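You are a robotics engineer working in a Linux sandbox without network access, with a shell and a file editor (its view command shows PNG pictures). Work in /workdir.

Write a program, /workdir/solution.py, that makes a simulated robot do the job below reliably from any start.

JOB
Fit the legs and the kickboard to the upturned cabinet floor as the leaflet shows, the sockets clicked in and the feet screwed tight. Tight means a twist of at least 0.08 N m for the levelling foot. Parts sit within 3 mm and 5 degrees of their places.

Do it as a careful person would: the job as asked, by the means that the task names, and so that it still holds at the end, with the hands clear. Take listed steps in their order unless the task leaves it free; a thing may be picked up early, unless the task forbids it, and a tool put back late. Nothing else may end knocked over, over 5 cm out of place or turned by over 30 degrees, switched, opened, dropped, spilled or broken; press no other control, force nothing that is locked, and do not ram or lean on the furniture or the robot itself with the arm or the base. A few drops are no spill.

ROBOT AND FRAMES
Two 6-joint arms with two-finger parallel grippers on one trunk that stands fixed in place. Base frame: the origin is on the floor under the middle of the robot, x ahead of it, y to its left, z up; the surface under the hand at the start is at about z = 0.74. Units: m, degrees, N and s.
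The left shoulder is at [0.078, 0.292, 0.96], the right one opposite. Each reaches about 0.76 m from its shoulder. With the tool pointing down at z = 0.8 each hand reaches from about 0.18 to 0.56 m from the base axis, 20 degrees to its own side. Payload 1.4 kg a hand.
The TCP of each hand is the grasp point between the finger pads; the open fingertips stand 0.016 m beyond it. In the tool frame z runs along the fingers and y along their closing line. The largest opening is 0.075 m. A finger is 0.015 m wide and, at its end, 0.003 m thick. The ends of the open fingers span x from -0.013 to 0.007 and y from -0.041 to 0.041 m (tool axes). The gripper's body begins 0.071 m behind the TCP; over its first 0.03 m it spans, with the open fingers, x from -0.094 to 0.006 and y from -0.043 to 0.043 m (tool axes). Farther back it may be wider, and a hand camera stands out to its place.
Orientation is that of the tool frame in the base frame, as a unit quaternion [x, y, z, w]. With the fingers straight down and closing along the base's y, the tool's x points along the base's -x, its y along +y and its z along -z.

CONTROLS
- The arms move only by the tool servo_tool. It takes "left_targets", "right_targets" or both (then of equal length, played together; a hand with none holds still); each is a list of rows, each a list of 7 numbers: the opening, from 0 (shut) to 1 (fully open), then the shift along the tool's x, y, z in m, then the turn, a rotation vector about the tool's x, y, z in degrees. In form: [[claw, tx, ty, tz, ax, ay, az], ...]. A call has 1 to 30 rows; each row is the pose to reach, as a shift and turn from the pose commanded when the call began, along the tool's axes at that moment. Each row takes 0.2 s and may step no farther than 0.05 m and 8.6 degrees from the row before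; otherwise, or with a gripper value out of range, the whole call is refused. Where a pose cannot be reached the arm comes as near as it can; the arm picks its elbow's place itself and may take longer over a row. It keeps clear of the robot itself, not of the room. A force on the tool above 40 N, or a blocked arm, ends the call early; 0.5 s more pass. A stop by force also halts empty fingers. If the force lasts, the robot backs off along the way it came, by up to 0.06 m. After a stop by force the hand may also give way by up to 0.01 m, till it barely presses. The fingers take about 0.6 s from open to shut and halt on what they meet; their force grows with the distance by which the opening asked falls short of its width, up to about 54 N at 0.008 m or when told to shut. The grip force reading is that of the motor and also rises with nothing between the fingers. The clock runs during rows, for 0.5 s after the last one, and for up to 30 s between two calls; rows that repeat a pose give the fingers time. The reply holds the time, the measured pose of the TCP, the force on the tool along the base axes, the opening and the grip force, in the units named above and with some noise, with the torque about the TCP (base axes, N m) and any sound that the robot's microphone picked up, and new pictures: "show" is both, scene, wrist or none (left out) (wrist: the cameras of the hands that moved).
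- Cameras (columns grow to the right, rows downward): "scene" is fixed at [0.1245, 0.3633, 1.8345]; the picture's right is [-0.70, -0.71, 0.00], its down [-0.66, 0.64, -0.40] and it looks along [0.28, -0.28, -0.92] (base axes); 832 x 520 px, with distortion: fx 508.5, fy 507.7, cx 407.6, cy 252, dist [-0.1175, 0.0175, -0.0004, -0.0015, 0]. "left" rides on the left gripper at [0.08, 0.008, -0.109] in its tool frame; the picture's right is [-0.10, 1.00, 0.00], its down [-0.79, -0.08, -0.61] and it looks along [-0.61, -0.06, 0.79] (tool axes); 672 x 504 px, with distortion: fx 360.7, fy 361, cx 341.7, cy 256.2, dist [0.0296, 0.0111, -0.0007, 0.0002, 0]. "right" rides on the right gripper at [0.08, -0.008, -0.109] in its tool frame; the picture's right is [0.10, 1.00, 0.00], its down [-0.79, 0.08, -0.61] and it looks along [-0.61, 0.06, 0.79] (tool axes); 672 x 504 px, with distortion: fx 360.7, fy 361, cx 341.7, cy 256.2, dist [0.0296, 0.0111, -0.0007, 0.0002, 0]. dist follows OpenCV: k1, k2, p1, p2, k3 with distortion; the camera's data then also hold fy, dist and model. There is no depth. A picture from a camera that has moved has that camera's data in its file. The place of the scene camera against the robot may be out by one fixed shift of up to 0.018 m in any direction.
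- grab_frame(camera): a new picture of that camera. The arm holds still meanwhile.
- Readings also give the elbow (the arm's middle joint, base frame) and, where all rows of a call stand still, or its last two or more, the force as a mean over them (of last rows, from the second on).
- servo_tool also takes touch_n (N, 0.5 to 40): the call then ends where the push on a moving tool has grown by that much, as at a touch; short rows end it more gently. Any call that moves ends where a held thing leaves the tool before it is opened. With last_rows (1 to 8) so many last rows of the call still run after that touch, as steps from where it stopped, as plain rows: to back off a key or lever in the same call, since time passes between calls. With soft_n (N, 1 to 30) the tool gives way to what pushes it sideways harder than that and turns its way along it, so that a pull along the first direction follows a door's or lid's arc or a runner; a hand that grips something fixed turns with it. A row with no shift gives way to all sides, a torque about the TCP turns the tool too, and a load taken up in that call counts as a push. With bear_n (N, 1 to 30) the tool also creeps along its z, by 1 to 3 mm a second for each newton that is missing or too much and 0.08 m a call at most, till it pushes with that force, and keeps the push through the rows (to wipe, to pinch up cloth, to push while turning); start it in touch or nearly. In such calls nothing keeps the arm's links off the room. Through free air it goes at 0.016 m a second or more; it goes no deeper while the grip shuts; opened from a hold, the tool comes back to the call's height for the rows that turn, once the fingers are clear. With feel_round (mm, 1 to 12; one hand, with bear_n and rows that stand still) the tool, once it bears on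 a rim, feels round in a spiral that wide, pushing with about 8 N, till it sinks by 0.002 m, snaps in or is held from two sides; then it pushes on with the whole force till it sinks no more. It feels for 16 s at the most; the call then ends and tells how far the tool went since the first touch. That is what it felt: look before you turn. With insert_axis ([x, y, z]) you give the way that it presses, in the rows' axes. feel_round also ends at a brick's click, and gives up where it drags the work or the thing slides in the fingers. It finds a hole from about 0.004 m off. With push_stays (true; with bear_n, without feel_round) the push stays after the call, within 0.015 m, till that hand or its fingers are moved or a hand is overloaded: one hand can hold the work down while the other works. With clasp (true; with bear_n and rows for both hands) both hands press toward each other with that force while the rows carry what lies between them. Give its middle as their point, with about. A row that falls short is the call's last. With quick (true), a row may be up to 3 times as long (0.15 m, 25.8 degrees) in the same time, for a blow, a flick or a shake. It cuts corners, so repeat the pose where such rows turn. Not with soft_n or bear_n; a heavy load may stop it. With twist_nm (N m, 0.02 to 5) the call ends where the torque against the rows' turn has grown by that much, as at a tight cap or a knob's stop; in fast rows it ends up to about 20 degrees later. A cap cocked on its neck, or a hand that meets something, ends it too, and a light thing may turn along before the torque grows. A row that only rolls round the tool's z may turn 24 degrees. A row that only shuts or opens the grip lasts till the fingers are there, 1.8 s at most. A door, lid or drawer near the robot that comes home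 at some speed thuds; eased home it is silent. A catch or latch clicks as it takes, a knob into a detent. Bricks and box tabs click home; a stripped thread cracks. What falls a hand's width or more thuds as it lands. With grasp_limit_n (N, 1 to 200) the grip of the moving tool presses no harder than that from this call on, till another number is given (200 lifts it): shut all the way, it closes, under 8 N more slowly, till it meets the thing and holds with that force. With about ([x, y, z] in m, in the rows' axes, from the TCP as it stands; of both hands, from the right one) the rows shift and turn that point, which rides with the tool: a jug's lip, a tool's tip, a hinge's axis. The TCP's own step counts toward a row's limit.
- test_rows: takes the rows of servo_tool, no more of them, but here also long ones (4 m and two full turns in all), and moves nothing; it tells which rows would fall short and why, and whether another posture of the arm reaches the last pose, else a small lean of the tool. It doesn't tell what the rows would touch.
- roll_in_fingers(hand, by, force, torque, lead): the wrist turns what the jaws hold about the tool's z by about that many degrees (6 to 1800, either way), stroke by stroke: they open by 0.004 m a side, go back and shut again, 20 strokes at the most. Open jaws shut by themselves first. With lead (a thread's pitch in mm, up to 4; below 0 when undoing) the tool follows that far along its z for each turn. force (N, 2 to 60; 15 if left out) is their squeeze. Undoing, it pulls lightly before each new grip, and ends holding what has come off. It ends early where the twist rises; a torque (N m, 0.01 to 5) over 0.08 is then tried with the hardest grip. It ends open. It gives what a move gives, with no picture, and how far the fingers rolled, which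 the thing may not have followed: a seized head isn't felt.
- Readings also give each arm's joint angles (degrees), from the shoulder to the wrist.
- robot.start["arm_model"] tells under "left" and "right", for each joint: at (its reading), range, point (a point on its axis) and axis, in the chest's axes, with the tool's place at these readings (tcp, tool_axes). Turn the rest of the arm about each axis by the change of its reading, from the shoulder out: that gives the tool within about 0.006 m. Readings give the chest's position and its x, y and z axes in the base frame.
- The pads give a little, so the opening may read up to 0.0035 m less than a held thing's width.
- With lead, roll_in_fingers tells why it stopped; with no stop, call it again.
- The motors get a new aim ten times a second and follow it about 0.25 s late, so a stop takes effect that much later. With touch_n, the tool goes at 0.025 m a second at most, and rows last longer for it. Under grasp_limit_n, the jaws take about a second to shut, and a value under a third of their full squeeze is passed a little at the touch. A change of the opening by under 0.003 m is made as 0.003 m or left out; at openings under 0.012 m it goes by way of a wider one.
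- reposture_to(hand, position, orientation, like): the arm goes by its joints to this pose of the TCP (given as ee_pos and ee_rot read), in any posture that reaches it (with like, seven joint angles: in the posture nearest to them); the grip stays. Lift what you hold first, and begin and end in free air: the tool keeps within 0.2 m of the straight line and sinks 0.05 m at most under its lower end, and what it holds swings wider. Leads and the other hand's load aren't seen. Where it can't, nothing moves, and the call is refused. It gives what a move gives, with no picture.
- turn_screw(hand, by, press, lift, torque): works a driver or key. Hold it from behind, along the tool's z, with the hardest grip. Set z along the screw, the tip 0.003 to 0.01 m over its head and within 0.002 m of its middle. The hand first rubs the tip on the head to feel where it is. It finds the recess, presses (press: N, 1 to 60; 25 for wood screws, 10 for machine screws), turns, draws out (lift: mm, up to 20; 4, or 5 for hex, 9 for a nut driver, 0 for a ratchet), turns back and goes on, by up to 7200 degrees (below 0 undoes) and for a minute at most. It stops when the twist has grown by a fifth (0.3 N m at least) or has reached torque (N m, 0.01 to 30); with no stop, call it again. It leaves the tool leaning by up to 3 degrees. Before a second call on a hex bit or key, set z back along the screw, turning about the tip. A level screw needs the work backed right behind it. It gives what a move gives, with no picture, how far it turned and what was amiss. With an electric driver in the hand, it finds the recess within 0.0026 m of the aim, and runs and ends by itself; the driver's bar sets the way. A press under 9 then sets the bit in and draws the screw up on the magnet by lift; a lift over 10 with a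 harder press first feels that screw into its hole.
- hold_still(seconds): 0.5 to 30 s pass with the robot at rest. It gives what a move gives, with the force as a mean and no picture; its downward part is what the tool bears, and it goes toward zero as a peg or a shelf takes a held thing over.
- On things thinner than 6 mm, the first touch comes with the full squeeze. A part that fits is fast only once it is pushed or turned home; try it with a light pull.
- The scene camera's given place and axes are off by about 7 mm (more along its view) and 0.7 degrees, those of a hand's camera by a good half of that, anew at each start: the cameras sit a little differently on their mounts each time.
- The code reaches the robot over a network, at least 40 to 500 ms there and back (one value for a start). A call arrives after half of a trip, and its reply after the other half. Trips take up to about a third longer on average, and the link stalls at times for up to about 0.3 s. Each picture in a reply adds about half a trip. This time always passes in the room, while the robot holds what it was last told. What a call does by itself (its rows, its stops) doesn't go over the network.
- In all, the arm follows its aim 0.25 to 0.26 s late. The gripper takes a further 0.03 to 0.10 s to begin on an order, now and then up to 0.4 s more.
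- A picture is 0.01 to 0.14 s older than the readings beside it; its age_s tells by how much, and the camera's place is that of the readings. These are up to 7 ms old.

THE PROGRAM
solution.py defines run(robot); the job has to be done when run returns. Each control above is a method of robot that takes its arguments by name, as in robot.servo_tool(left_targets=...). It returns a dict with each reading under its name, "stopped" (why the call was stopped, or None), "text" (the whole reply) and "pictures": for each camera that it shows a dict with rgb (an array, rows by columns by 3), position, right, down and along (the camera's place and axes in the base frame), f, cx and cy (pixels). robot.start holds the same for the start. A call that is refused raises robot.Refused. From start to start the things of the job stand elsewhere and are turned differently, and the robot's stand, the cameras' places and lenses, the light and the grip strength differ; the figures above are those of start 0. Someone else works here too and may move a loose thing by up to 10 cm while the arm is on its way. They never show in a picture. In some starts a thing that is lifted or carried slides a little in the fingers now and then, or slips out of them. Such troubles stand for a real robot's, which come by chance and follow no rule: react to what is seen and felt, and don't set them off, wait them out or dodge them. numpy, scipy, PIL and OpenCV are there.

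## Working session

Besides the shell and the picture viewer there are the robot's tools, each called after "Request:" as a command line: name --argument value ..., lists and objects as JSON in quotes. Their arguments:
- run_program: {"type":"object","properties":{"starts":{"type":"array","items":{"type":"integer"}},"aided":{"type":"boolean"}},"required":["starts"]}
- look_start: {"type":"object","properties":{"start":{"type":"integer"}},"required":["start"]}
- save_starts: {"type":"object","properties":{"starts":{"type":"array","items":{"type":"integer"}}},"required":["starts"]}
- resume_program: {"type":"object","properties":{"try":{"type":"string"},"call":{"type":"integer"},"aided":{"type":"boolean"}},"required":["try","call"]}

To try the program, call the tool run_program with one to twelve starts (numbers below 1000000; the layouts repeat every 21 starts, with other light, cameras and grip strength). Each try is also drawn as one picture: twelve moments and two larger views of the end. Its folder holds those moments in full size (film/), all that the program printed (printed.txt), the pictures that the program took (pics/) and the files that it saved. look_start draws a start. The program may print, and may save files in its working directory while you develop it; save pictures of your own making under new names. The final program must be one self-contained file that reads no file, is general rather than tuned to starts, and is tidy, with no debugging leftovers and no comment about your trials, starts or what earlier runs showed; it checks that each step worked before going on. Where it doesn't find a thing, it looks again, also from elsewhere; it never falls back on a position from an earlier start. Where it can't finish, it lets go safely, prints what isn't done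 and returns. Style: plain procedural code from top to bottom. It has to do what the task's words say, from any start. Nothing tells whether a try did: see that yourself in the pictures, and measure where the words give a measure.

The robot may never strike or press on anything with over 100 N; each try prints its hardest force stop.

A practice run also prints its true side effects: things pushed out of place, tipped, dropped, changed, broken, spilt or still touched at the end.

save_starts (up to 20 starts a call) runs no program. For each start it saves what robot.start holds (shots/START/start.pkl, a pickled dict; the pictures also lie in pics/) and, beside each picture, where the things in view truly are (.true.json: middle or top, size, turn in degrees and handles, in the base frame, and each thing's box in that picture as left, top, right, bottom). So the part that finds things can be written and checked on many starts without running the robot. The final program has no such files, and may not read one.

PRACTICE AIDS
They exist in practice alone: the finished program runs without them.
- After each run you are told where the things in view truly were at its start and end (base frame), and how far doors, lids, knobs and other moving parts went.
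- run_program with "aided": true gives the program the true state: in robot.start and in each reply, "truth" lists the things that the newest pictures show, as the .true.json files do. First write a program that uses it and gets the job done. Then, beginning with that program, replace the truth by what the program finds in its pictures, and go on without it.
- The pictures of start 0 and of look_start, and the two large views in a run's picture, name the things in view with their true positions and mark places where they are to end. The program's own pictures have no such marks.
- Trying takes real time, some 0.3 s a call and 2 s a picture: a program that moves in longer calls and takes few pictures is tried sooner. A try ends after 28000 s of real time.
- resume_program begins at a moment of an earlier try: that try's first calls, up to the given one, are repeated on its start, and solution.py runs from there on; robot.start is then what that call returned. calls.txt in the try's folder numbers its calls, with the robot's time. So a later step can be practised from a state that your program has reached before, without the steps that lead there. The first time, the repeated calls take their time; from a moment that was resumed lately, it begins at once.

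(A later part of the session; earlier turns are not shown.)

```bash
cd /workdir && cat src/p30_arm.py src/p40_moving.py src/p45_clearance.py
```

```text
# ---------------------------------------------------------------- arm geometry

SHOULDER = {hand: np.array([0.06, 0.3 * SIDE[hand], 0.9599]) for hand in HANDS}
LOWEST = np.array([-100, -50, 24, -84, 6, -114]) * DEG
HIGHEST = np.array([125, 114, 168, 84, 174, 114]) * DEG
MIDWAY = np.array([20, 30, 90, 40, 90, 0]) * DEG
DOWN = np.diag([-1.0, 1.0, -1.0])
# Carries poses as an arm reads them to where they are; the robot doesn't stand quite level.
STANCE = {hand: np.eye(4) for hand in HANDS}


def chain(hand, q):
    """Tool pose, joint places and joint axes; q may hold many postures."""
    side, q = SIDE[hand], np.asarray(q)
    base = STANCE[hand][:3, :3] @ rot_z(-side * q[..., 0])
    upper = base @ rot_y(q[..., 1])
    fore = upper @ rot_y(q[..., 2] - np.pi / 2)
    wrist = fore @ rot_y(q[..., 3])
    swung = wrist @ rot_z(side * (q[..., 4] - np.pi / 2))
    rolled = swung @ rot_x(-side * q[..., 5])
    links = [0 * base[..., 0], 0.02 * base[..., 0], 0.264 * upper[..., 2],
             fore @ (0.245, 0, 0.06), 0.074 * wrist[..., 0], 0 * base[..., 0]]
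    places = apply(STANCE[hand], SHOULDER[hand]) + np.cumsum(np.stack(links, -2), -2)
    axes = np.stack([-side * base[..., 2], base[..., 1], base[..., 1], base[..., 1],
                     side * wrist[..., 2], -side * swung[..., 0]], -2)
    tool = frame(rolled @ rot_y(np.pi / 2), places[..., 5, :] + rolled @ (0.1663, 0, -0.044))
    return tool, places, axes


def tool_at(hand, q):
    return chain(hand, q)[0]


def jacobian(hand, q, point=None):
    tool, places, axes = chain(hand, q)
    return np.vstack([np.cross(axes, (tool[:3, 3] if point is None else point) - places).T, axes.T])


def joints_for(hand, tool):
    """The posture for each tool pose; the elbow comes out straight where it is too far."""
    tool = inverse(STANCE[hand]) @ tool
    side, turn = SIDE[hand], tool[..., :3, :3]
    centre = tool[..., :3, 3] - turn @ (0.044, 0, 0.1663) - SHOULDER[hand]
    bearing = np.arctan2(centre[..., 1], centre[..., 0])
    local = rot_z(-bearing) @ turn
    dip = wrap(np.arctan2(-local[..., 2, 2], local[..., 0, 2]) - np.pi / 2) + np.pi / 2
    swing = np.arcsin(np.clip(local[..., 1, 2], -1, 1))
    rest = rot_z(-swing) @ rot_y(-dip) @ local
    roll = np.arctan2(rest[..., 2, 1], rest[..., 1, 1])
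    out = np.hypot(centre[..., 0], centre[..., 1]) - 0.02 - 0.074 * np.cos(dip)
    up = centre[..., 2] + 0.074 * np.sin(dip)
    upper, fore = 0.264, np.hypot(0.245, 0.06)
    bend = np.arccos(np.clip((out ** 2 + up ** 2 - upper ** 2 - fore ** 2) / (2 * upper * fore),
                             -1, 1))
    lift = np.arctan2(out, up) - np.arctan2(fore * np.sin(bend), upper + fore * np.cos(bend))
    elbow = bend + np.arctan2(0.06, 0.245)
    return np.stack([-side * bearing, lift, elbow, dip - lift - elbow + np.pi / 2,
                     np.pi / 2 + side * swing, -side * roll], -1)


def leeway(q):
    """The angle that is left to the nearest joint limit."""
    return np.minimum(q - LOWEST, HIGHEST - q).min(-1)


def hand_turn(yaw, pitch, lean=0.0):
    """Fingers down, pitched away from the camera's side, then turned about the vertical."""
    return rot_z(yaw) @ rot_y(-np.asarray(pitch)) @ rot_x(lean) @ DOWN


def weight_torques(hand, q):
    tool, places, axes = chain(hand, q)
    middles = (places[..., 1:4, :] + places[..., 2:5, :]) / 2
    masses = [(1.47, middles[..., 0, :], 2), (0.98, middles[..., 1, :], 3),
              (0.47, middles[..., 2, :], 4), (1.0, places[..., 5, :] + 0.07 * tool[..., :3, 2], 6)]
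    return sum((np.cross(point[..., None, :] - places, -9.8 * mass * UP) * axes).sum(-1)
               * (np.arange(6) < carriers) for mass, point, carriers in masses)


# An arm's errors: joint offsets, the camera's seat, sag per N m, joint gains, and its stance.
ERRORS = np.r_[np.zeros(12), np.array([0, 0.02, 0.12, 0.4, 0.15, 0]) * DEG, np.zeros(11)]
ERROR_SPREAD = np.r_[np.full(6, 1.6 * DEG), spread(3, 0.6),
                     np.array([0.01, 0.03, 0.1, 0.3, 0.5, 0.01]) * DEG, np.full(6, 0.003),
                     0.002, 0.002, 0.004, 0.6 * DEG, 0.9 * DEG]
PLAY = np.array([0.15, 0.02, 0.0, 0.09, 0.13, 0.07]) * DEG


def joint_error(hand, q, way, errors):
    """True minus read joint angles; way tells to which side each motor pulls."""
    return (errors[:6] + errors[12:18] * weight_torques(hand, q) + errors[18:24] * (q - MIDWAY)
            - PLAY * way)


def stance_of(hand, errors):
    return moved(frame(place=SHOULDER[hand]), np.r_[errors[24:], 0]) @ frame(place=-SHOULDER[hand])


# ---------------------------------------------------------------- moving

WORLD = {}
ARMS = {}
STIFFNESS = np.array([80.0, 80.0, 80.0, 12.0, 10.0, 10.0])
FRICTION = np.array([0.42, 1.35, 1.05, 1.05, 0.95, 0.68]) * DEG
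WIDEST = 0.075


def picture_pose(picture):
    turn = Rotation.from_matrix(np.c_[picture["right"], picture["down"], picture["along"]])
    return frame(turn.as_matrix(), picture["position"])


def read_joints(hand, reply):
    """The joint readings, sharpened by the finer reading of the tool's pose."""
    q = np.array(reply[hand + "_joint angles"])[[0, 1, 3, 4, 5, 6]] * DEG
    read = STANCE[hand] @ frame(Rotation.from_quat(reply[hand + "_ee_rot"]).as_matrix(),
                                reply[hand + "_ee_pos"])
    scale = spread(0.1, 0.08)
    rows = np.vstack([jacobian(hand, q) / scale[:, None], np.eye(6) / (0.04 * DEG)])
    misses = np.r_[step_between(tool_at(hand, q), read) / scale, np.zeros(6)]
    return q + np.linalg.lstsq(rows, misses, rcond=None)[0]


def begin(robot):
    WORLD.update(robot=robot, reply=robot.start, things=[], sightings=[], sounds="", floor=None,
                 views=[], scene=np.eye(4), random=np.random.default_rng(0),
                 white={camera: np.full(3, 180.0) for camera in HANDS + ("scene",)})
    for hand in HANDS:
        STANCE[hand] = np.eye(4)
        q = read_joints(hand, robot.start)
        ARMS[hand] = {
            "q": q, "aim": q, "way": np.zeros(6), "claw": 1.0, "held": None, "opening": WIDEST,
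            "errors": ERRORS.copy(), "drag": np.c_[np.zeros(6), FRICTION],
            "doubt": np.tile(np.diag([0.7, 0.2]) ** 2, (6, 1, 1)),
            "seat": inverse(tool_at(hand, q)) @ picture_pose(robot.start["pictures"][hand])}


def note(reply):
    """Take over the readings of a reply."""
    WORLD["reply"] = reply
    WORLD["sounds"] += str(reply.get("heard") or "")
    for hand, arm in ARMS.items():
        arm["q"] = read_joints(hand, reply)
        arm["opening"] = reply[hand + "_opening"]
        lag = arm["aim"] - arm["q"] - arm["drag"][:, 0]
        arm["way"] = np.tanh(3 * lag / FRICTION)
    return reply


def posture(hand):
    """The true joint angles."""
    arm = ARMS[hand]
    return arm["q"] + joint_error(hand, arm["q"], arm["way"], arm["errors"])


def tool_now(hand):
    return tool_at(hand, posture(hand))


def as_read(hand, q, way=0.0):
    errors = ARMS[hand]["errors"]
    return q - joint_error(hand, q - errors[:6], way, errors)


def rows_through(hand, aims, pace):
    """The aims with as many more between them as the pace needs."""
    rows, last = [], ARMS[hand]["aim"]
    for aim in aims:
        ends = tool_at(hand, np.linspace(last, aim, 5))
        steps = np.array([step_between(a, b) for a, b in zip(ends, ends[1:])])
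        size = 4 * max(np.linalg.norm(steps[:, :3], axis=1).max() / 0.042,
                       np.linalg.norm(steps[:, 3:], axis=1).max() / (7.5 * DEG))
        rows += list(np.linspace(last, aim, max(1, int(np.ceil(size / pace))) + 1)[1:])
        last = aim
    return rows


def send(hand, aims, claw=None, **options):
    """Play joint aims, one a row. After a stop the robot aims at where the arm stands."""
    arm = ARMS[hand]
    arm["claw"] = arm["claw"] if claw is None else float(np.clip(claw, 0, 1))
    aims = np.clip(aims, LOWEST - [3, 3, 6, 3, 3, 3] * np.array(DEG), HIGHEST + 3 * DEG)
    turned = np.abs(aims - arm["aim"]).sum(1).max()
    parts = np.array_split(aims, int(np.ceil(len(aims) / (30 if turned < 100 * DEG else 13))))
    for part in parts:
        steps = inverse(tool_at(hand, arm["aim"])) @ tool_at(hand, part)
        rows = np.c_[np.full(len(part), arm["claw"]), steps[:, :3, 3],
                     vector_of(steps[:, :3, :3]) / DEG]
        extra = {k: v for k, v in options.items() if k != "show" or part is parts[-1]}
        reply = WORLD["robot"].servo_tool(**{hand + "_targets": rows.tolist()}, **extra)
        arm["aim"] = part[-1]
        if reply["stopped"]:
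            arm["aim"] = read_joints(hand, reply)
            loosen(hand, 1.0)
            return note(reply)
        note(reply)
        if any(key.startswith(hand + " hand out of reach") for key in reply):
            return dict(take_aim(hand), stopped="out of reach", pictures={})
    return reply


def loosen(hand, degrees):
    """Allow for a change of what lies between the aims and the joints."""
    ARMS[hand]["doubt"][:, 0, 0] += degrees ** 2


def learn_drag(hand, before, way):
    """Update each joint's sag and friction from how far it trails its aim."""
    arm = ARMS[hand]
    went = (arm["q"] - before) / DEG
    for j in range(6):
        doubt = arm["doubt"][j] + np.diag([1.0, 0.3]) * min(0.004 + 0.004 * abs(went[j]), 0.08)
        side = np.sign(went[j]) if abs(went[j]) > 0.08 else way[j]
        row = np.array([1.0, side])
        miss = arm["aim"][j] - arm["q"][j] - row @ arm["drag"][j]
        if side != 0 and (abs(went[j]) > 0.08 or miss * side > 0):
            gain = doubt @ row / (row @ doubt @ row + 0.2 ** 2)
            arm["drag"][j] += gain * miss
            doubt = doubt - np.outer(gain, row @ doubt)
        arm["drag"][j, 1] = np.clip(arm["drag"][j, 1], 0.5 * FRICTION[j], 1.6 * FRICTION[j])
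        arm["doubt"][j] = doubt


def follow(hand, postures, pace=1.0, claw=None, load=0.0, free=True, rest=1, **options):
    """Move through true postures, leading each joint by its friction.

    load holds joint torques to add, for each posture or for all. Only free moves teach the drag.
    """
    arm = ARMS[hand]
    before, last, side, aims = arm["q"], posture(hand), arm["way"], []
    postures = np.atleast_2d(postures)
    for q, torque in zip(postures, np.broadcast_to(load, postures.shape)):
        way = np.where(np.abs(q - last) > 0.1 * DEG, np.sign(q - last), 0.0)
        side = np.where(way != 0, way, side)
        lead = arm["drag"][:, 0] + arm["drag"][:, 1] * (side + way) / 2 + torque / STIFFNESS
        if not aims and np.abs(q - last).max() > 2 * DEG and free:
            aims.append(before + lead)
        aims.append(as_read(hand, q, side) + lead)
        last = np.where(way != 0, q, last)
    rows = rows_through(hand, aims[:1], 1.0) if len(aims) > len(postures) else []
    start, arm["aim"] = arm["aim"], rows[-1] if rows else arm["aim"]
    rows += rows_through(hand, aims[bool(rows):], pace)
    arm["aim"] = start
    reply = send(hand, np.array(rows + rows[-1:] * rest), claw, **options)
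    if free and not reply["stopped"]:
        learn_drag(hand, before, way)
    return reply


def straight(hand, start, goal, step=0.015):
    """Postures along the straight way between two tool poses, without the first."""
    change = step_between(start, goal)
    count = int(max(np.linalg.norm(change[:3]) / step, np.linalg.norm(change[3:]) / (6 * DEG))) + 1
    return joints_for(hand, np.array([moved(start, change * (i + 1) / count)
                                      for i in range(count)]))


def glide(hand, goal, pace=0.5, **options):
    return follow(hand, straight(hand, tool_now(hand), goal), pace, **options)


def settle(hand, goal, within, point=(0, 0, 0), tries=4):
    """Correct until a point of the tool is that near to its place, heights counting half."""
    for _ in range(tries):
        now = tool_now(hand)
        miss = (apply(goal, point) - apply(now, point)) * (1, 1, 0.5)
        if np.linalg.norm(miss) < within and np.abs(step_between(now, goal)[3:]).max() < 0.8 * DEG:
            return True
        follow(hand, joints_for(hand, goal), 0.3)
    return False


def set_claw(hand, opening, rows=4, **options):
    return send(hand, np.array([ARMS[hand]["aim"]] * rows), opening / WIDEST, **options)


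def take_aim(hand, q=None):
    """Give the arm a known aim again, after a call that has shifted it by itself."""
    arm = ARMS[hand]
    aim = arm["q"] + arm["drag"][:, 0] if q is None else q
    tool = inverse(STANCE[hand]) @ tool_at(hand, aim)
    reply = WORLD["robot"].reposture_to(hand=hand, position=tool[:3, 3].tolist(),
                                        orientation=Rotation.from_matrix(tool[:3, :3]).as_quat()
                                        .tolist())
    arm["aim"] = aim
    return note(reply)


# ---------------------------------------------------------------- keeping clear

# What each thing takes up, in mm: middle, half sizes, and whether it is round about z.
BULK = {
    "socket": [((0, 0, 8), (29, 29, 8), False), ((0, 0, 27), (22, 22, 11), True)],
    "leg": [((0, 0, 47.5), (16, 16, 47.5), True)],
    "foot": [((0, 0, 15), (10, 10, 15), True), ((0, 0, 39), (17, 17, 9), True),
             ((0, 0, 56), (27, 27, 8), True)],
    "clip": [((0, 0, 8), (20, 20, 8), True), ((0, 29, 8), (10, 10, 8), False)],
    "floor": [((0, 0, -8), (170, 120, 8), False)],
    "board": [((0, 0, 57.5), (170, 8, 57.5), False), ((-115, -12, 38), (15, 5, 16), False),
              ((115, -12, 38), (15, 5, 16), False)],
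    "stand": [((0, 0, 15), (69, 30, 15), False)],
    "block": [((0, 0, 21), (78, 78, 21), False)],
    "leaflet": [((0, -15, 150), (215, 15, 155), False)],
    "trunk": [((40, 0, 800), (146, 456, 58), False), ((-20, 0, 1300), (75, 75, 500), True)],
    "shoulders": [((60, y, 900), (72, 72, 120), True) for y in (-300, 300)],
}
TRUNK = {"kind": "trunk", "pose": np.eye(4)}


def finger_balls():
    balls = []
    for z, far, radius in ((14, -10, 2), (7, -13, 2), (0, -18, 2.5), (-8, -25, 3.5), (-17, -33, 5),
                           (-28, -42, 7), (-42, -55, 10), (-58, -85, 11)):
        for x in np.linspace(7 - radius, far + radius, int(-far / (6 + radius)) + 2):
            balls.append((x, radius, z, radius))
    return np.array(balls) * MM


FINGER_BALLS = finger_balls()
BODY_BALLS = MM * np.array(
    [(x, y, -82, 14) for x in (-80, -56, -32, -8) for y in (-32, -11, 11, 32)]
    + [(-44, 0, -120, 34), (-44, 0, -160, 38), (15, 0, -125, 8), (35, 0, -122, 8),
       (55, 0, -119, 8), (85, -6, -114, 18), (85, 6, -114, 18)])


def skin(kind):
    """Points on a thing's surface."""
    points = []
    for middle, half, round_ in BULK[kind]:
        if round_:
            points.append(middle + prism(circle(half[0], 12), -half[2], half[2]))
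            points.append(middle + layers((circle(half[0], 12), 0)))
        else:
            points.append(np.add(middle, box(*(np.linspace(-h, h, int(h / 12) + 2) for h in half))))
    return np.vstack(points) * MM


SKINS = {kind: skin(kind) for kind in ("socket", "leg", "foot", "clip", "board")}


def distance_to(thing, points):
    local = apply(inverse(thing["pose"]), points)
    nearest = np.inf
    for middle, half, round_ in BULK[thing["kind"]]:
        out = np.abs(local - np.array(middle) * MM)
        if round_:
            out[..., 0], out[..., 1] = np.hypot(out[..., 0], out[..., 1]), -1.0
        out -= np.array(half) * MM
        gap = np.linalg.norm(np.maximum(out, 0), axis=-1) + np.minimum(out.max(-1), 0)
        nearest = np.minimum(nearest, gap)
    return nearest


def hand_balls(opening):
    finger = FINGER_BALLS + (0, opening / 2, 0, 0)
    return np.vstack([finger, finger * (1, -1, 1, 1), BODY_BALLS])


def arm_balls(hand, q):
    """Middles and radii of balls that cover the arm's links."""
    places = chain(hand, q)[1]
    spots = [(1, 0.5, 0.045), (1, 1.0, 0.06), (2, 0.25, 0.05), (2, 0.5, 0.04), (2, 0.75, 0.04),
             (2, 1.0, 0.045), (3, 0.6, 0.05)]
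    middles = [places[..., j, :] * (1 - part) + places[..., j + 1, :] * part for j, part, _ in spots]
    return np.stack(middles, -2), np.array([radius for _, _, radius in spots])


def gaps(middles, radii, things, table=True):
    """The least distance of each row of balls from the things."""
    gap = (middles[..., 2] - radii).min(-1) - TABLE if table else np.ones(middles.shape[:-2])
    low, high = middles.min(-2), middles.max(-2)
    for thing in things:
        size = max(np.linalg.norm(m) + np.linalg.norm(h) for m, h, _ in BULK[thing["kind"]]) * MM
        place = thing["pose"][:3, 3]
        near = np.linalg.norm(np.clip(place, low, high) - place, axis=-1) < size + 0.06
        if near.any():
            gap[near] = np.minimum(gap[near], (distance_to(thing, middles[near]) - radii).min(-1))
    return gap


def obstacles(*but):
    held = [arm["held"]["thing"] for arm in ARMS.values() if arm["held"]]
    return [t for t in WORLD["things"] if not any(t is other for other in list(but) + held)]


def other_hand(hand):
    return HANDS[hand == "left"]


def hand_gaps(tools, opening, things):
    balls = hand_balls(opening)
    return gaps(apply(tools, balls[:, :3]), balls[:, 3], things)


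def own_room(hand, postures, opening):
    """How clear the arm is of the robot itself, which judges that by its readings."""
    postures = as_read(hand, postures)
    own, sizes = arm_balls(hand, postures)
    balls = hand_balls(opening)
    middles = apply(tool_at(hand, postures), balls[:, :3])
    body = [{"kind": kind, "pose": STANCE[hand]} for kind in ("trunk", "shoulders")]
    gap = np.minimum(gaps(middles, balls[:, 3], body, False), gaps(own, sizes, body[:1], False))
    upper = np.linalg.norm(middles - own[:, :1], axis=-1) - balls[:, 3] - 0.055
    return np.minimum(gap, upper.min(-1))


def load_balls(hand, opening):
    """Balls that cover the hand and what it holds."""
    balls, held = hand_balls(opening), ARMS[hand]["held"]
    if held:
        points = apply(held["grip"], SKINS[held["thing"]["kind"]])
        balls = np.vstack([balls, np.c_[points, np.zeros(len(points))]])
    return balls


def room(hand, postures, things=None):
    """For each posture, how clear the arm and its load are of the things and the robot."""
    postures, opening = np.atleast_2d(postures), ARMS[hand]["opening"]
    balls = load_balls(hand, opening)
    own, sizes = arm_balls(hand, postures)
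    middles = np.concatenate([apply(tool_at(hand, postures), balls[:, :3]), own], -2)
    radii = np.r_[balls[:, 3], sizes]
    gap = gaps(middles, radii, (obstacles() if things is None else things) + [TRUNK])
    other = other_hand(hand)
    links, sizes = arm_balls(other, posture(other))
    coarse = MM * np.array([(-10, 0, -10, 50), (-44, 0, -75, 75), (-44, 0, -150, 45),
                            (30, 0, -120, 20), (80, 0, -114, 25)])
    theirs = np.vstack([np.c_[links, sizes],
                        np.c_[apply(tool_now(other), coarse[:, :3]), coarse[:, 3]]])
    for *middle, radius in theirs:
        apart = np.linalg.norm(middles - middle, axis=-1) - radii - radius
        gap = np.minimum(gap, apart.min(-1) - 0.01)
    return np.minimum(gap, own_room(hand, postures, opening))


def way_room(hand, postures, margin):
    """The least room along joint moves; near its ends the way needs no more than they have."""
    path = np.vstack([np.linspace(a, b, int(np.abs(a - b).max() / (2.5 * DEG)) + 2)
                      for a, b in zip(postures, postures[1:])])
    gap = room(hand, path)
    places = tool_at(hand, path)[:, :3, 3]
    need = np.full(len(path), margin)
    for end in (0, -1):
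        apart = np.linalg.norm(places - places[end], axis=1) + 0.1 * np.abs(path - path[end]).max(1)
        need = np.minimum(need, gap[end] - 0.004 + 0.25 * apart)
    return (gap - need).min()


def lifted(hand, q, height):
    """The posture that has the hand and its load above that height, tipped as little as it can."""
    tool, _, axes = chain(hand, q)
    balls = load_balls(hand, ARMS[hand]["opening"])
    outward = np.cross(axes[1], UP)
    for tip, back in sorted(product(range(0, 50, 4), range(0, 30, 2)), key=lambda c: c[0] + 3 * c[1]):
        pose = moved(tool, np.r_[-0.01 * back * outward, -tip * DEG * axes[1]])
        rise = height - (apply(pose, balls[:, :3])[:, 2] - balls[:, 3]).min()
        if rise <= 0 and not tip and not back:
            return q
        higher = joints_for(hand, shifted(pose, max(rise, 0) * UP))
        if leeway(higher) > min(leeway(q), 0):
            return higher
    return q


def ways_to(hand, goal):
    """Ways worth trying: over all that may stand on the table, unless the goal is near."""
    start = posture(hand)
    if np.abs(goal - start).max() < 12 * DEG:
        yield [start, goal]
    for height in (0.865, 0.9, 0.93, 0.97, 1.02):
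        first, last = lifted(hand, start, height), lifted(hand, goal, height)
        yield [start, first, last, goal]
        yield [start, first, lifted(hand, (first + last) / 2, height), last, goal]
    for _ in range(60):
        height = WORLD["random"].uniform(0.87, 1.02)
        ends = [lifted(hand, q, height) for q in (start, goal)]
        between = np.clip(np.array(ends) + WORLD["random"].normal(0, 18 * DEG, (2, 6)), LOWEST, HIGHEST)
        yield [start, ends[0], *between, ends[1], goal]


def plan_way(hand, goal, margin=0.03):
    """Postures that lead to the goal, raised as far as the things on the way need it."""
    best, most = None, -0.5 * margin
    for way in ways_to(hand, goal):
        spare = way_room(hand, way, margin)
        if spare > most:
            best, most = [b for a, b in zip(way, way[1:]) if np.abs(a - b).max() > 0] or [goal], spare
        if spare >= 0:
            break
    return best


def unhindered(hand, reply):
    if reply["stopped"]:
        raise RuntimeError("the %s arm was stopped: %s" % (hand, reply["stopped"]))
    return reply


def travel(hand, goal, pace=1.0, **options):
    """Go to a posture by a clear way."""
    way = plan_way(hand, goal)
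    if way is None:
        raise RuntimeError("the %s arm has no clear way" % hand)
    reply = follow(hand, way, pace, **options)
    return unhindered(hand, reply)


def park(hand):
    goal = np.array([-35, -25, 75, 60, 90, 0]) * DEG
    if np.abs(posture(hand) - goal).max() > 6 * DEG:
        travel(hand, goal)
```

```bash
cd /workdir && cat src/p50_calibration.py src/p60_grasping.py src/p70_fitting.py
```

```text
# ---------------------------------------------------------------- the floor, and calibration by it

FLOOR_TOP = TABLE + 0.016
SEATS = np.array([(-115, -75, 0), (115, -75, 0), (-115, 52, 0), (115, 52, 0)]) * MM
HOLES = np.array([seat + (x * MM, y * MM, 0) for seat in SEATS for x, y in PEGS])


def camera_at(hand, q, way, errors):
    tool = inverse(STANCE[hand]) @ tool_at(hand, q + joint_error(hand, q, way, errors))
    return stance_of(hand, errors) @ tool @ frame(turn_of(errors[9:12]), errors[6:9]) @ ARMS[hand]["seat"]


def place_view(view):
    """Put a hand camera's view where the present calibration has it."""
    hand, errors = view["hand"], ARMS[view["hand"]]["errors"]
    view["pose"] = camera_at(hand, view["q"], view["way"], errors)
    view["tool"] = tool_at(hand, view["q"] + joint_error(hand, view["q"], view["way"], errors))
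    view["own"] = hand_things(view["tool"], view["opening"])
    return view


def hand_view(hand, reply=None):
    """The view in a reply, or a new one."""
    pictures = reply["pictures"] if reply else {}
    if hand not in pictures:
        pictures = WORLD["robot"].grab_frame(camera=hand)["pictures"]
    arm = ARMS[hand]
    view = make_view(pictures[hand], None, WORLD["white"][hand])
    q = joints_for(hand, STANCE[hand] @ picture_pose(pictures[hand]) @ inverse(arm["seat"]))
    return place_view(dict(view, hand=hand, q=q, way=arm["way"], opening=arm["opening"]))


def scene_view():
    picture = WORLD["robot"].grab_frame(camera="scene")["pictures"]["scene"]
    view = make_view(picture, WORLD["scene"] @ picture_pose(picture), WORLD["white"]["scene"])
    return dict(view, hand=None)


def floor_things(pose):
    return [{"kind": "floor", "pose": pose}] + [
        {"kind": "holes", "pose": pose @ frame(place=seat)} for seat in SEATS]


def dark_dots(view, height, radius):
    """Pixels of the dark dots that could be round holes of that radius at that height."""
    grey = cv2.GaussianBlur(view["rgb"].mean(2), (0, 0), 0.7)
    size = 2 * int(radius * view["f"][0] / (view["pose"][2, 3] - height) * 1.6) + 7
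    ground = cv2.morphologyEx(grey, cv2.MORPH_CLOSE,
                              cv2.getStructuringElement(cv2.MORPH_ELLIPSE, (size, size)))
    _, _, stats, middles = cv2.connectedComponentsWithStats((grey < 0.72 * ground).astype(np.uint8))
    rays = to_rays(view, middles)
    depth = (view["pose"][2, 3] - height) / np.maximum(-rays[:, 2], 0.05)
    area = np.pi * (radius * view["f"][0] / depth) ** 2 * np.maximum(-rays[:, 2], 0.05)
    filled = stats[:, 4] > 0.4 * stats[:, 2] * stats[:, 3]
    return middles[filled & (stats[:, 4] > 0.3 * area) & (stats[:, 4] < 2.5 * area)]


def floor_guesses(view):
    """Floor poses that would explain the holes in a view, the likeliest first."""
    pixels = dark_dots(view, FLOOR_TOP, 0.0047)
    if len(pixels) < 6:
        return []
    dots = on_level(view, pixels, FLOOR_TOP)
    first, second = np.nonzero(np.triu(np.abs(cdist(dots, dots) - 0.0566) < 0.008))
    middles = (dots[first] + dots[second]) / 2
    middles = middles[(np.abs(cdist(middles, dots) - 0.0283) < 0.005).sum(1) >= 3]
    found = {}
    for (a, b), (k, l) in product(combinations(middles, 2), permutations(SEATS, 2)):
        if abs(np.linalg.norm(a - b) / np.linalg.norm(k - l) - 1) < 0.12:
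            turn = rot_z(np.arctan2(*(b - a)[1::-1]) - np.arctan2(*(l - k)[1::-1]))
            pose = frame(turn, (a + b) / 2 - turn @ (k + l) / 2)
            apart = cdist(apply(pose, HOLES), dots)
            holes = np.nonzero(apart.min(1) < 0.014)[0]
            if len(holes) >= 6:
                found[tuple(zip(holes, apart.argmin(1)[holes]))] = pose
    guesses = []
    for pairs in sorted(found, key=len, reverse=True)[:6]:
        holes, seen = np.array(pairs).T
        pose = found[pairs]
        for width in (8, 4, 2, 1, 1):
            points = apply(pose, HOLES[holes])
            miss = pixels[seen] - project(view, points)
            weight = np.tile(1 / (1 + (miss ** 2).sum(1) / width ** 2), 2)
            rows = np.vstack([edge_rows(view, points, np.tile(normal, (len(points), 1)), pose[:3, 3])
                              for normal in np.eye(2)])
            pose = moved(pose, np.linalg.solve((rows.T * weight) @ rows
                                               + np.diag(spread(10, 2) ** -2),
                                               rows.T @ (weight * miss.T.ravel())))
        guesses.append(pose)
    return guesses


def sight_floor(view):
    """The floor's fit in a view: from where it is known to be, else from its holes."""
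    others = [t for t in obstacles(WORLD["floor"]) if t["kind"] in SHAPES]
    slack = spread(15, 2) if view["hand"] else spread(20, 1)
    if WORLD["floor"]:
        fit = fit_edges([view], floor_things(WORLD["floor"]["pose"]), others, slack, (8, 4, 2, 2))
        if fit["share"] > 0.7 and fit["count"] > 80:
            return fit
    fits = [fit_edges([view], floor_things(guess), others, slack, (8, 4, 2))
            for guess in floor_guesses(view)]
    fits = [fit for fit in fits if fit["share"] > 0.58 and fit["count"] > 60]
    return max(fits, key=lambda fit: fit["count"] * fit["share"], default=None)


def balance_white(view, pose):
    """Scale a camera's colours so that the floor comes out white."""
    spots = apply(pose, box(np.linspace(-0.16, 0.16, 17), np.linspace(-0.11, 0.11, 12), [0]))
    pixels = project(view, spots)
    pixels = pixels[inside_picture(view, pixels, 2)].astype(int)
    colours = view["rgb"][pixels[:, 1], pixels[:, 0]]
    level = colours.sum(1)
    white = np.median(colours[level >= np.percentile(level, 60)], 0)
    WORLD["white"][view["hand"] or "scene"] *= white
    view["rgb"] /= white


def add_sighting(view, fit):
    """Keep where the floor puts the camera, and how sure that is."""
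    arm = fit["pose"][:3, 3] - view["pose"][:3, 3]
    carry = np.block([[np.eye(3), np.cross(arm, np.eye(3)).T], [np.zeros((3, 3)), np.eye(3)]])
    doubt = carry @ np.linalg.inv(fit["info"] / 4 + np.diag(spread(50, 10) ** -2)) @ carry.T
    rows = jacobian(view["hand"], view["q"], view["pose"][:3, 3])
    doubt += rows @ rows.T * (0.06 * DEG) ** 2 + np.diag(spread(0.2, 0.03) ** 2)
    WORLD["sightings"].append({
        "hand": view["hand"], "q": view["q"], "way": view["way"],
        "camera": inverse(fit["pose"]) @ view["pose"],
        "weight": np.linalg.cholesky(np.linalg.inv(doubt)).T})


def calibrate():
    """Fit both arms' errors and the floor's place to all sightings."""
    start = WORLD["floor"]["pose"]
    count = len(ERRORS)
    groups = [(hand, k * count, {key: np.array([s[key] for s in WORLD["sightings"]
                                                 if s["hand"] == hand])
                                 for key in ("q", "way", "camera", "weight")})
              for k, hand in enumerate(HANDS)]

    def floor_of(x):
        return frame(rot_z(yaw_of(start) + 0.1 * x[-1]),
                     (*(start[:2, 3] + 0.1 * x[-3:-1]), FLOOR_TOP))

    def misses(x):
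        parts = [x]
        for hand, at, seen in groups:
            if len(seen["q"]):
                cameras = camera_at(hand, seen["q"], seen["way"],
                                    ERRORS + ERROR_SPREAD * x[at:at + count])
                miss = (seen["weight"] @ step_between(cameras, floor_of(x) @ seen["camera"])[..., None])
                parts.append((miss / (1 + (miss ** 2).sum(1, keepdims=True) / 40) ** 0.35).ravel())
        return np.concatenate(parts)

    x = np.concatenate([(ARMS[hand]["errors"] - ERRORS) / ERROR_SPREAD for hand in HANDS]
                       + [np.zeros(3)])
    x = least_squares(misses, x, method="lm", max_nfev=12 * len(x), xtol=1e-4, ftol=1e-4).x
    for hand, at, _ in groups:
        ARMS[hand]["errors"] = ERRORS + ERROR_SPREAD * x[at:at + count]
        STANCE[hand] = stance_of(hand, ARMS[hand]["errors"])
    move_floor(floor_of(x))


def move_floor(pose):
    change = pose @ inverse(WORLD["floor"]["pose"])
    for thing in WORLD["things"]:
        if thing is WORLD["floor"] or thing.get("fitted"):
            thing["pose"] = change @ thing["pose"]


def know_floor(view, fit):
    """Begin with a level floor where a first view has it."""
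    eye, place = view["pose"][:3, 3], fit["pose"][:3, 3]
    place = eye + (place - eye) * (FLOOR_TOP - eye[2]) / (place[2] - eye[2])
    WORLD["floor"] = {"kind": "floor", "pose": frame(rot_z(yaw_of(fit["pose"])), place)}
    WORLD["things"].append(WORLD["floor"])


def lookouts(hand, point, distances, count, wide=1.0):
    """Random postures from which the hand's camera has the point clear of the fingers."""
    random = WORLD["random"]
    bearing = np.arctan2(*(point - SHOULDER[hand])[1::-1])
    turns = hand_turn(bearing + wide * random.uniform(-80, 80, count) * DEG,
                      random.uniform(-35, 40, count) * DEG,
                      wide * random.uniform(-35, 35, count) * DEG)
    spots = np.c_[wide * random.uniform(-0.3, 0.3, count), random.uniform(-0.42, -0.15, count),
                  np.ones(count)]
    spots = apply(ARMS[hand]["seat"], unit(spots) * random.uniform(*distances, (count, 1)))
    postures = joints_for(hand, frame(turns, point - (turns @ spots[..., None])[..., 0]))
    return postures[leeway(postures) > 3 * DEG]


def high_and_clear(hand, postures, height):
    """Those postures that keep the hand above all that may stand on the table."""
    tips = apply(tool_at(hand, postures), hand_balls(WIDEST)[:, :3])
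    postures = postures[(tips[..., 2] - 0.8 * np.maximum(tips[..., 0] - 0.55, 0)).min(1) > height]
    return postures[room(hand, postures) > 0.04]


def calibration_tour(hand, count=12):
    """Look at the floor from postures that differ as much as they can."""
    middle = WORLD["floor"]["pose"][:3, 3] if WORLD["floor"] else np.array([0.38, 0.06, FLOOR_TOP])
    postures = high_and_clear(hand, lookouts(hand, middle, (0.28, 0.42), 3000), 0.935)
    scale = np.array([3.0, 1.5, 1.0, 1.0, 1.5, 0.7])
    chosen = [np.argmin(np.abs((postures - np.median(postures, 0)) * scale).sum(1))]
    while len(chosen) < count:
        chosen.append(np.argmax(cdist(postures * scale, postures[chosen] * scale).min(1)))
    todo, seen = list(postures[chosen]), 0
    while todo:
        near = int(np.argmin([np.abs(q - posture(hand)).sum() for q in todo])) if seen else 0
        view = hand_view(hand, travel(hand, todo.pop(near), rest=2, show="wrist"))
        fit = sight_floor(view)
        if fit is None:
            continue
        if not WORLD["floor"]:
            know_floor(view, fit)
        if not seen:
            balance_white(view, fit["pose"])
        seen += 1
        add_sighting(view, fit)
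        calibrate()
        WORLD["views"].append(view)
    if seen < count // 2:
        raise RuntimeError("the %s camera doesn't find the cabinet floor" % hand)


# ---------------------------------------------------------------- taking parts

# Per part: the height on its axis where the fingers take it, and its width there.
HOLDS = {"socket": (0.0345, 0.0446), "leg": (0.068, 0.032), "clip": (0.0195, 0.0408),
         "foot": (0.058, 0.0534)}
# Per part: its height over the floor when it is home, and how far above that it enters.
FITS = {"socket": (-0.010, 0.010), "leg": (0.008, 0.020), "clip": (0.028, 0.075),
        "foot": (0.073, 0.030)}
TURNS = {"socket": 4, "leg": 4, "clip": 1, "foot": 24}


def home_of(kind, seat, turn=0.0):
    """A part's fitted pose in the floor's frame."""
    return frame(rot_z(turn), SEATS[seat] + FITS[kind][0] * UP)


def open_width(kind):
    return min(HOLDS[kind][1] + 0.02, WIDEST)


def backed_off(tools, distance):
    """Tool poses drawn back, halfway between straight up and along the fingers."""
    return shifted(tools, distance * unit(UP - tools[..., :3, 2]))


def grasps_of(thing):
    """Tool poses that hold a part with the fingers closing level."""
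    kind, pose = thing["kind"], thing["pose"]
    yaw, pitch = (a.ravel() * DEG for a in np.meshgrid(np.arange(0, 360, 6), np.arange(-24, 80, 4)))
    tools = frame(hand_turn(yaw, pitch), apply(pose, HOLDS[kind][0] * UP))
    if kind == "clip":
        tools = tools[np.abs(tools[:, :3, 1] @ pose[:3, 0]) > 0.82]
    return tools


def feasible(hand, tools, opening, things, rise):
    """Which tool poses the hand can go down to, and how much room it has there."""
    q = joints_for(hand, tools)
    gap = np.full(len(tools), -1.0)
    keep = np.nonzero((leeway(q) > 2 * DEG)
                      & (leeway(joints_for(hand, backed_off(tools, rise))) > 0))[0]
    for part in (0.0, 0.4, 1.0):
        if len(keep):
            poses = backed_off(tools[keep], part * rise)
            there = np.minimum(hand_gaps(poses, opening, things),
                               own_room(hand, joints_for(hand, poses), opening) - 0.004)
            gap[keep] = np.minimum(gap[keep], there) if part else there
            keep = keep[gap[keep] > 0]
    return gap


def press_cost(hand, tools, axis):
    """How badly a push down the axis through this point loads the wrist."""
    q = joints_for(hand, tools)
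    places = chain(hand, q)[1]
    levers = np.linalg.norm(places[:, 3:5, :2] - axis[:2], axis=-1)
    return levers.sum(1) + 0.02 * np.abs(q[:, 5]) + 0.03 * np.maximum(1 - leeway(q) / (10 * DEG), 0)


def fitting_plan(hand, thing, seat):
    """The best grasp for fitting a part at a seat: its cost, the tool pose and the part's turn."""
    kind = thing["kind"]
    things = obstacles(thing)
    tools = grasps_of(thing)
    tools = tools[tools[:, 2, 2] < -np.cos(29 * DEG)]
    gap = feasible(hand, tools, open_width(kind), things, 0.05)
    tools, gap = tools[gap > 0], gap[gap > 0]
    under = [t for t in things if t.get("seat") != seat or kind == "leg"]
    best = None
    for turn in np.arange(TURNS[kind]) * 2 * np.pi / TURNS[kind] if len(tools) else []:
        home = WORLD["floor"]["pose"] @ home_of(kind, seat, turn)
        there = home @ inverse(thing["pose"]) @ tools
        top = joints_for(hand, shifted(there, (FITS[kind][1] + 0.015) * UP))
        keep = np.nonzero(leeway(top) > 0)[0]
        if len(keep):
            space = feasible(hand, there[keep], open_width(kind), under, 0.01)
            cost = press_cost(hand, there[keep], home[:3, 3]) + np.where(space > 0, 0, np.inf)
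            cost += 8 * np.maximum(0.003 - np.minimum(space, gap[keep]), 0)
            if cost.min() < (best["cost"] if best else np.inf):
                best = {"hand": hand, "thing": thing, "cost": cost.min(), "turn": turn,
                        "tool": tools[keep[cost.argmin()]]}
    return best


def drawn(*but):
    return [t for t in obstacles(*but) if t["kind"] in SHAPES]


def measure(view, thing, slack, reaches=(22, 11, 5, 3, 2)):
    fit = fit_edges([view], [thing], drawn(thing), slack, reaches)
    dbg_fit("m", [view], [thing], drawn(thing), fit)  #D
    return fit


def standing(pose, height):
    return frame(rot_z(yaw_of(pose)), (*pose[:2, 3], height))


def pick(plan):
    """Take a part up, looking at it on the way down."""
    hand, thing, tool = plan["hand"], plan["thing"], plan["tool"]
    kind = thing["kind"]
    over = backed_off(tool, 0.05)
    reply = travel(hand, joints_for(hand, over), claw=open_width(kind) / WIDEST, rest=2, show="wrist")
    fit = measure(hand_view(hand, reply), thing, np.r_[0.02, 0.02, 0.002, 0.003, 0.003, 0.2])
    if fit["share"] < 0.6:
        raise RuntimeError("the %s isn't where it was" % kind)
    pose = standing(fit["pose"], fit["pose"][2, 3])
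    tool = frame(tool[:3, :3], apply(pose, HOLDS[kind][0] * UP))
    thing["pose"] = standing(pose, thing["pose"][2, 3])
    unhindered(hand, follow(hand, np.vstack([
        straight(hand, tool_now(hand), backed_off(tool, 0.02)),
        straight(hand, backed_off(tool, 0.02), tool, 0.005)]), 0.3))
    settle(hand, tool, 0.0015)
    dbg_arm("at grasp", hand, tool)  #D
    set_claw(hand, 0.0, 5)
    dbg_arm("shut", hand, tool)  #D
    if abs(ARMS[hand]["opening"] + 0.001 - HOLDS[kind][1]) > 0.004:
        raise RuntimeError("the fingers missed the %s" % kind)
    grip = inverse(tool_now(hand)) @ pose
    grip[1, 3] -= apply(grip, HOLDS[kind][0] * UP)[1]
    ARMS[hand]["held"] = {"thing": thing, "grip": grip}
    unhindered(hand, glide(hand, backed_off(tool_now(hand), 0.04)))


def part_now(hand):
    return tool_now(hand) @ ARMS[hand]["held"]["grip"]


def tool_for(hand, part):
    return part @ inverse(ARMS[hand]["held"]["grip"])


def let_go(hand, rise):
    """Open without strain on the part, and draw the hand up. Returns the view from there."""
    thing = ARMS[hand]["held"]["thing"]
    thing["pose"], tool = part_now(hand), tool_now(hand)
    ARMS[hand]["held"] = None
    set_claw(hand, open_width(thing["kind"]))
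    dbg_arm("open", hand, tool)  #D
    goal = next(pose for pose in (shifted(tool, rise * UP), backed_off(tool, rise), tool)
                if pose is tool or leeway(joints_for(hand, pose)) > -2 * DEG)
    return hand_view(hand, glide(hand, goal, 0.4, rest=2, show="wrist"))


# ---------------------------------------------------------------- fitting parts

def floor_near(view, seat, others):
    """The floor's pose as a view has it, weighted toward one seat."""
    pose = WORLD["floor"]["pose"]
    things = floor_things(pose)
    things.insert(0, things.pop(seat + 1))
    things += [t for t in obstacles() if t.get("fitted") and t["kind"] == "socket"]
    others = [t for t in drawn(WORLD["floor"], *things)] + others
    fit = fit_edges([view], things, others, np.r_[0.006, 0.006, 0.002, 0.005, 0.005, 0.02], (10, 5, 3, 2))
    dbg_fit("floor", [view], things, others, fit)  #D
    if fit["share"] < 0.55 or fit["count"] < 25:
        raise RuntimeError("the cabinet floor isn't where it was")
    pose = fit["pose"] @ frame(place=-SEATS[seat])
    move_floor(standing(fit["pose"], FLOOR_TOP) @ frame(place=-SEATS[seat]))
    return pose


def sight_seat(hand, seat, turn, reply=None):
    """Measure the held part and its seat in one picture. Returns the part's fitted pose."""
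    held = ARMS[hand]["held"]
    thing, view = held["thing"], hand_view(hand, reply)
    thing["pose"] = view["tool"] @ held["grip"]
    home = floor_near(view, seat, [thing]) @ home_of(thing["kind"], seat, turn)
    fit = measure(view, thing, np.r_[0.003, 0.003, 0.002, 0.025, 0.025, 0.05])
    if fit["share"] < 0.55:
        raise RuntimeError("the %s isn't in the fingers as it was" % thing["kind"])
    held["grip"] = inverse(view["tool"]) @ fit["pose"]
    return home


def hold_over(hand, home, height, within):
    goal = tool_for(hand, shifted(home, height * UP))
    return settle(hand, goal, within, ARMS[hand]["held"]["grip"][:3, 3])


def line_up(hand, seat, turn):
    """Bring the held part to just above its seat. Returns its fitted pose."""
    kind = ARMS[hand]["held"]["thing"]["kind"]
    entry = FITS[kind][1]
    home = WORLD["floor"]["pose"] @ home_of(kind, seat, turn)
    goal = joints_for(hand, tool_for(hand, shifted(home, (entry + 0.015) * UP)))
    home = sight_seat(hand, seat, turn, travel(hand, goal, rest=2, show="wrist"))
    unhindered(hand, glide(hand, tool_for(hand, shifted(home, (entry + 0.006) * UP)), 0.2, rest=2))
    home = sight_seat(hand, seat, turn)
    hold_over(hand, home, entry + 0.003, 0.0007)
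    dbg_part("lined up", hand, home)  #D
    return home


def lower(hand, home, height, force, step=0.002, **options):
    """Take the held part down to a height over its fitted pose, with a push that grows to force."""
    start = (part_now(hand)[:3, 3] - home[:3, 3]) @ UP
    heights = np.linspace(start, height, int(abs(start - height) / step) + 3)[1:]
    postures = joints_for(hand, tool_for(hand, shifted(home, heights[:, None] * UP)))
    push = jacobian(hand, postures[-1], home[:3, 3])[:3].T @ -UP
    forces = np.linspace(*force, len(heights)) if np.ndim(force) else np.full(len(heights), force)
    reply = follow(hand, postures, 1.0, load=forces[:, None] * push, free=False, rest=2, **options)
    dbg_part("lower %.0f %s" % (height / MM, force), hand, home)  #D
    return reply


def height_over(hand, home):
    return part_now(hand)[2, 3] - home[2, 3]
```

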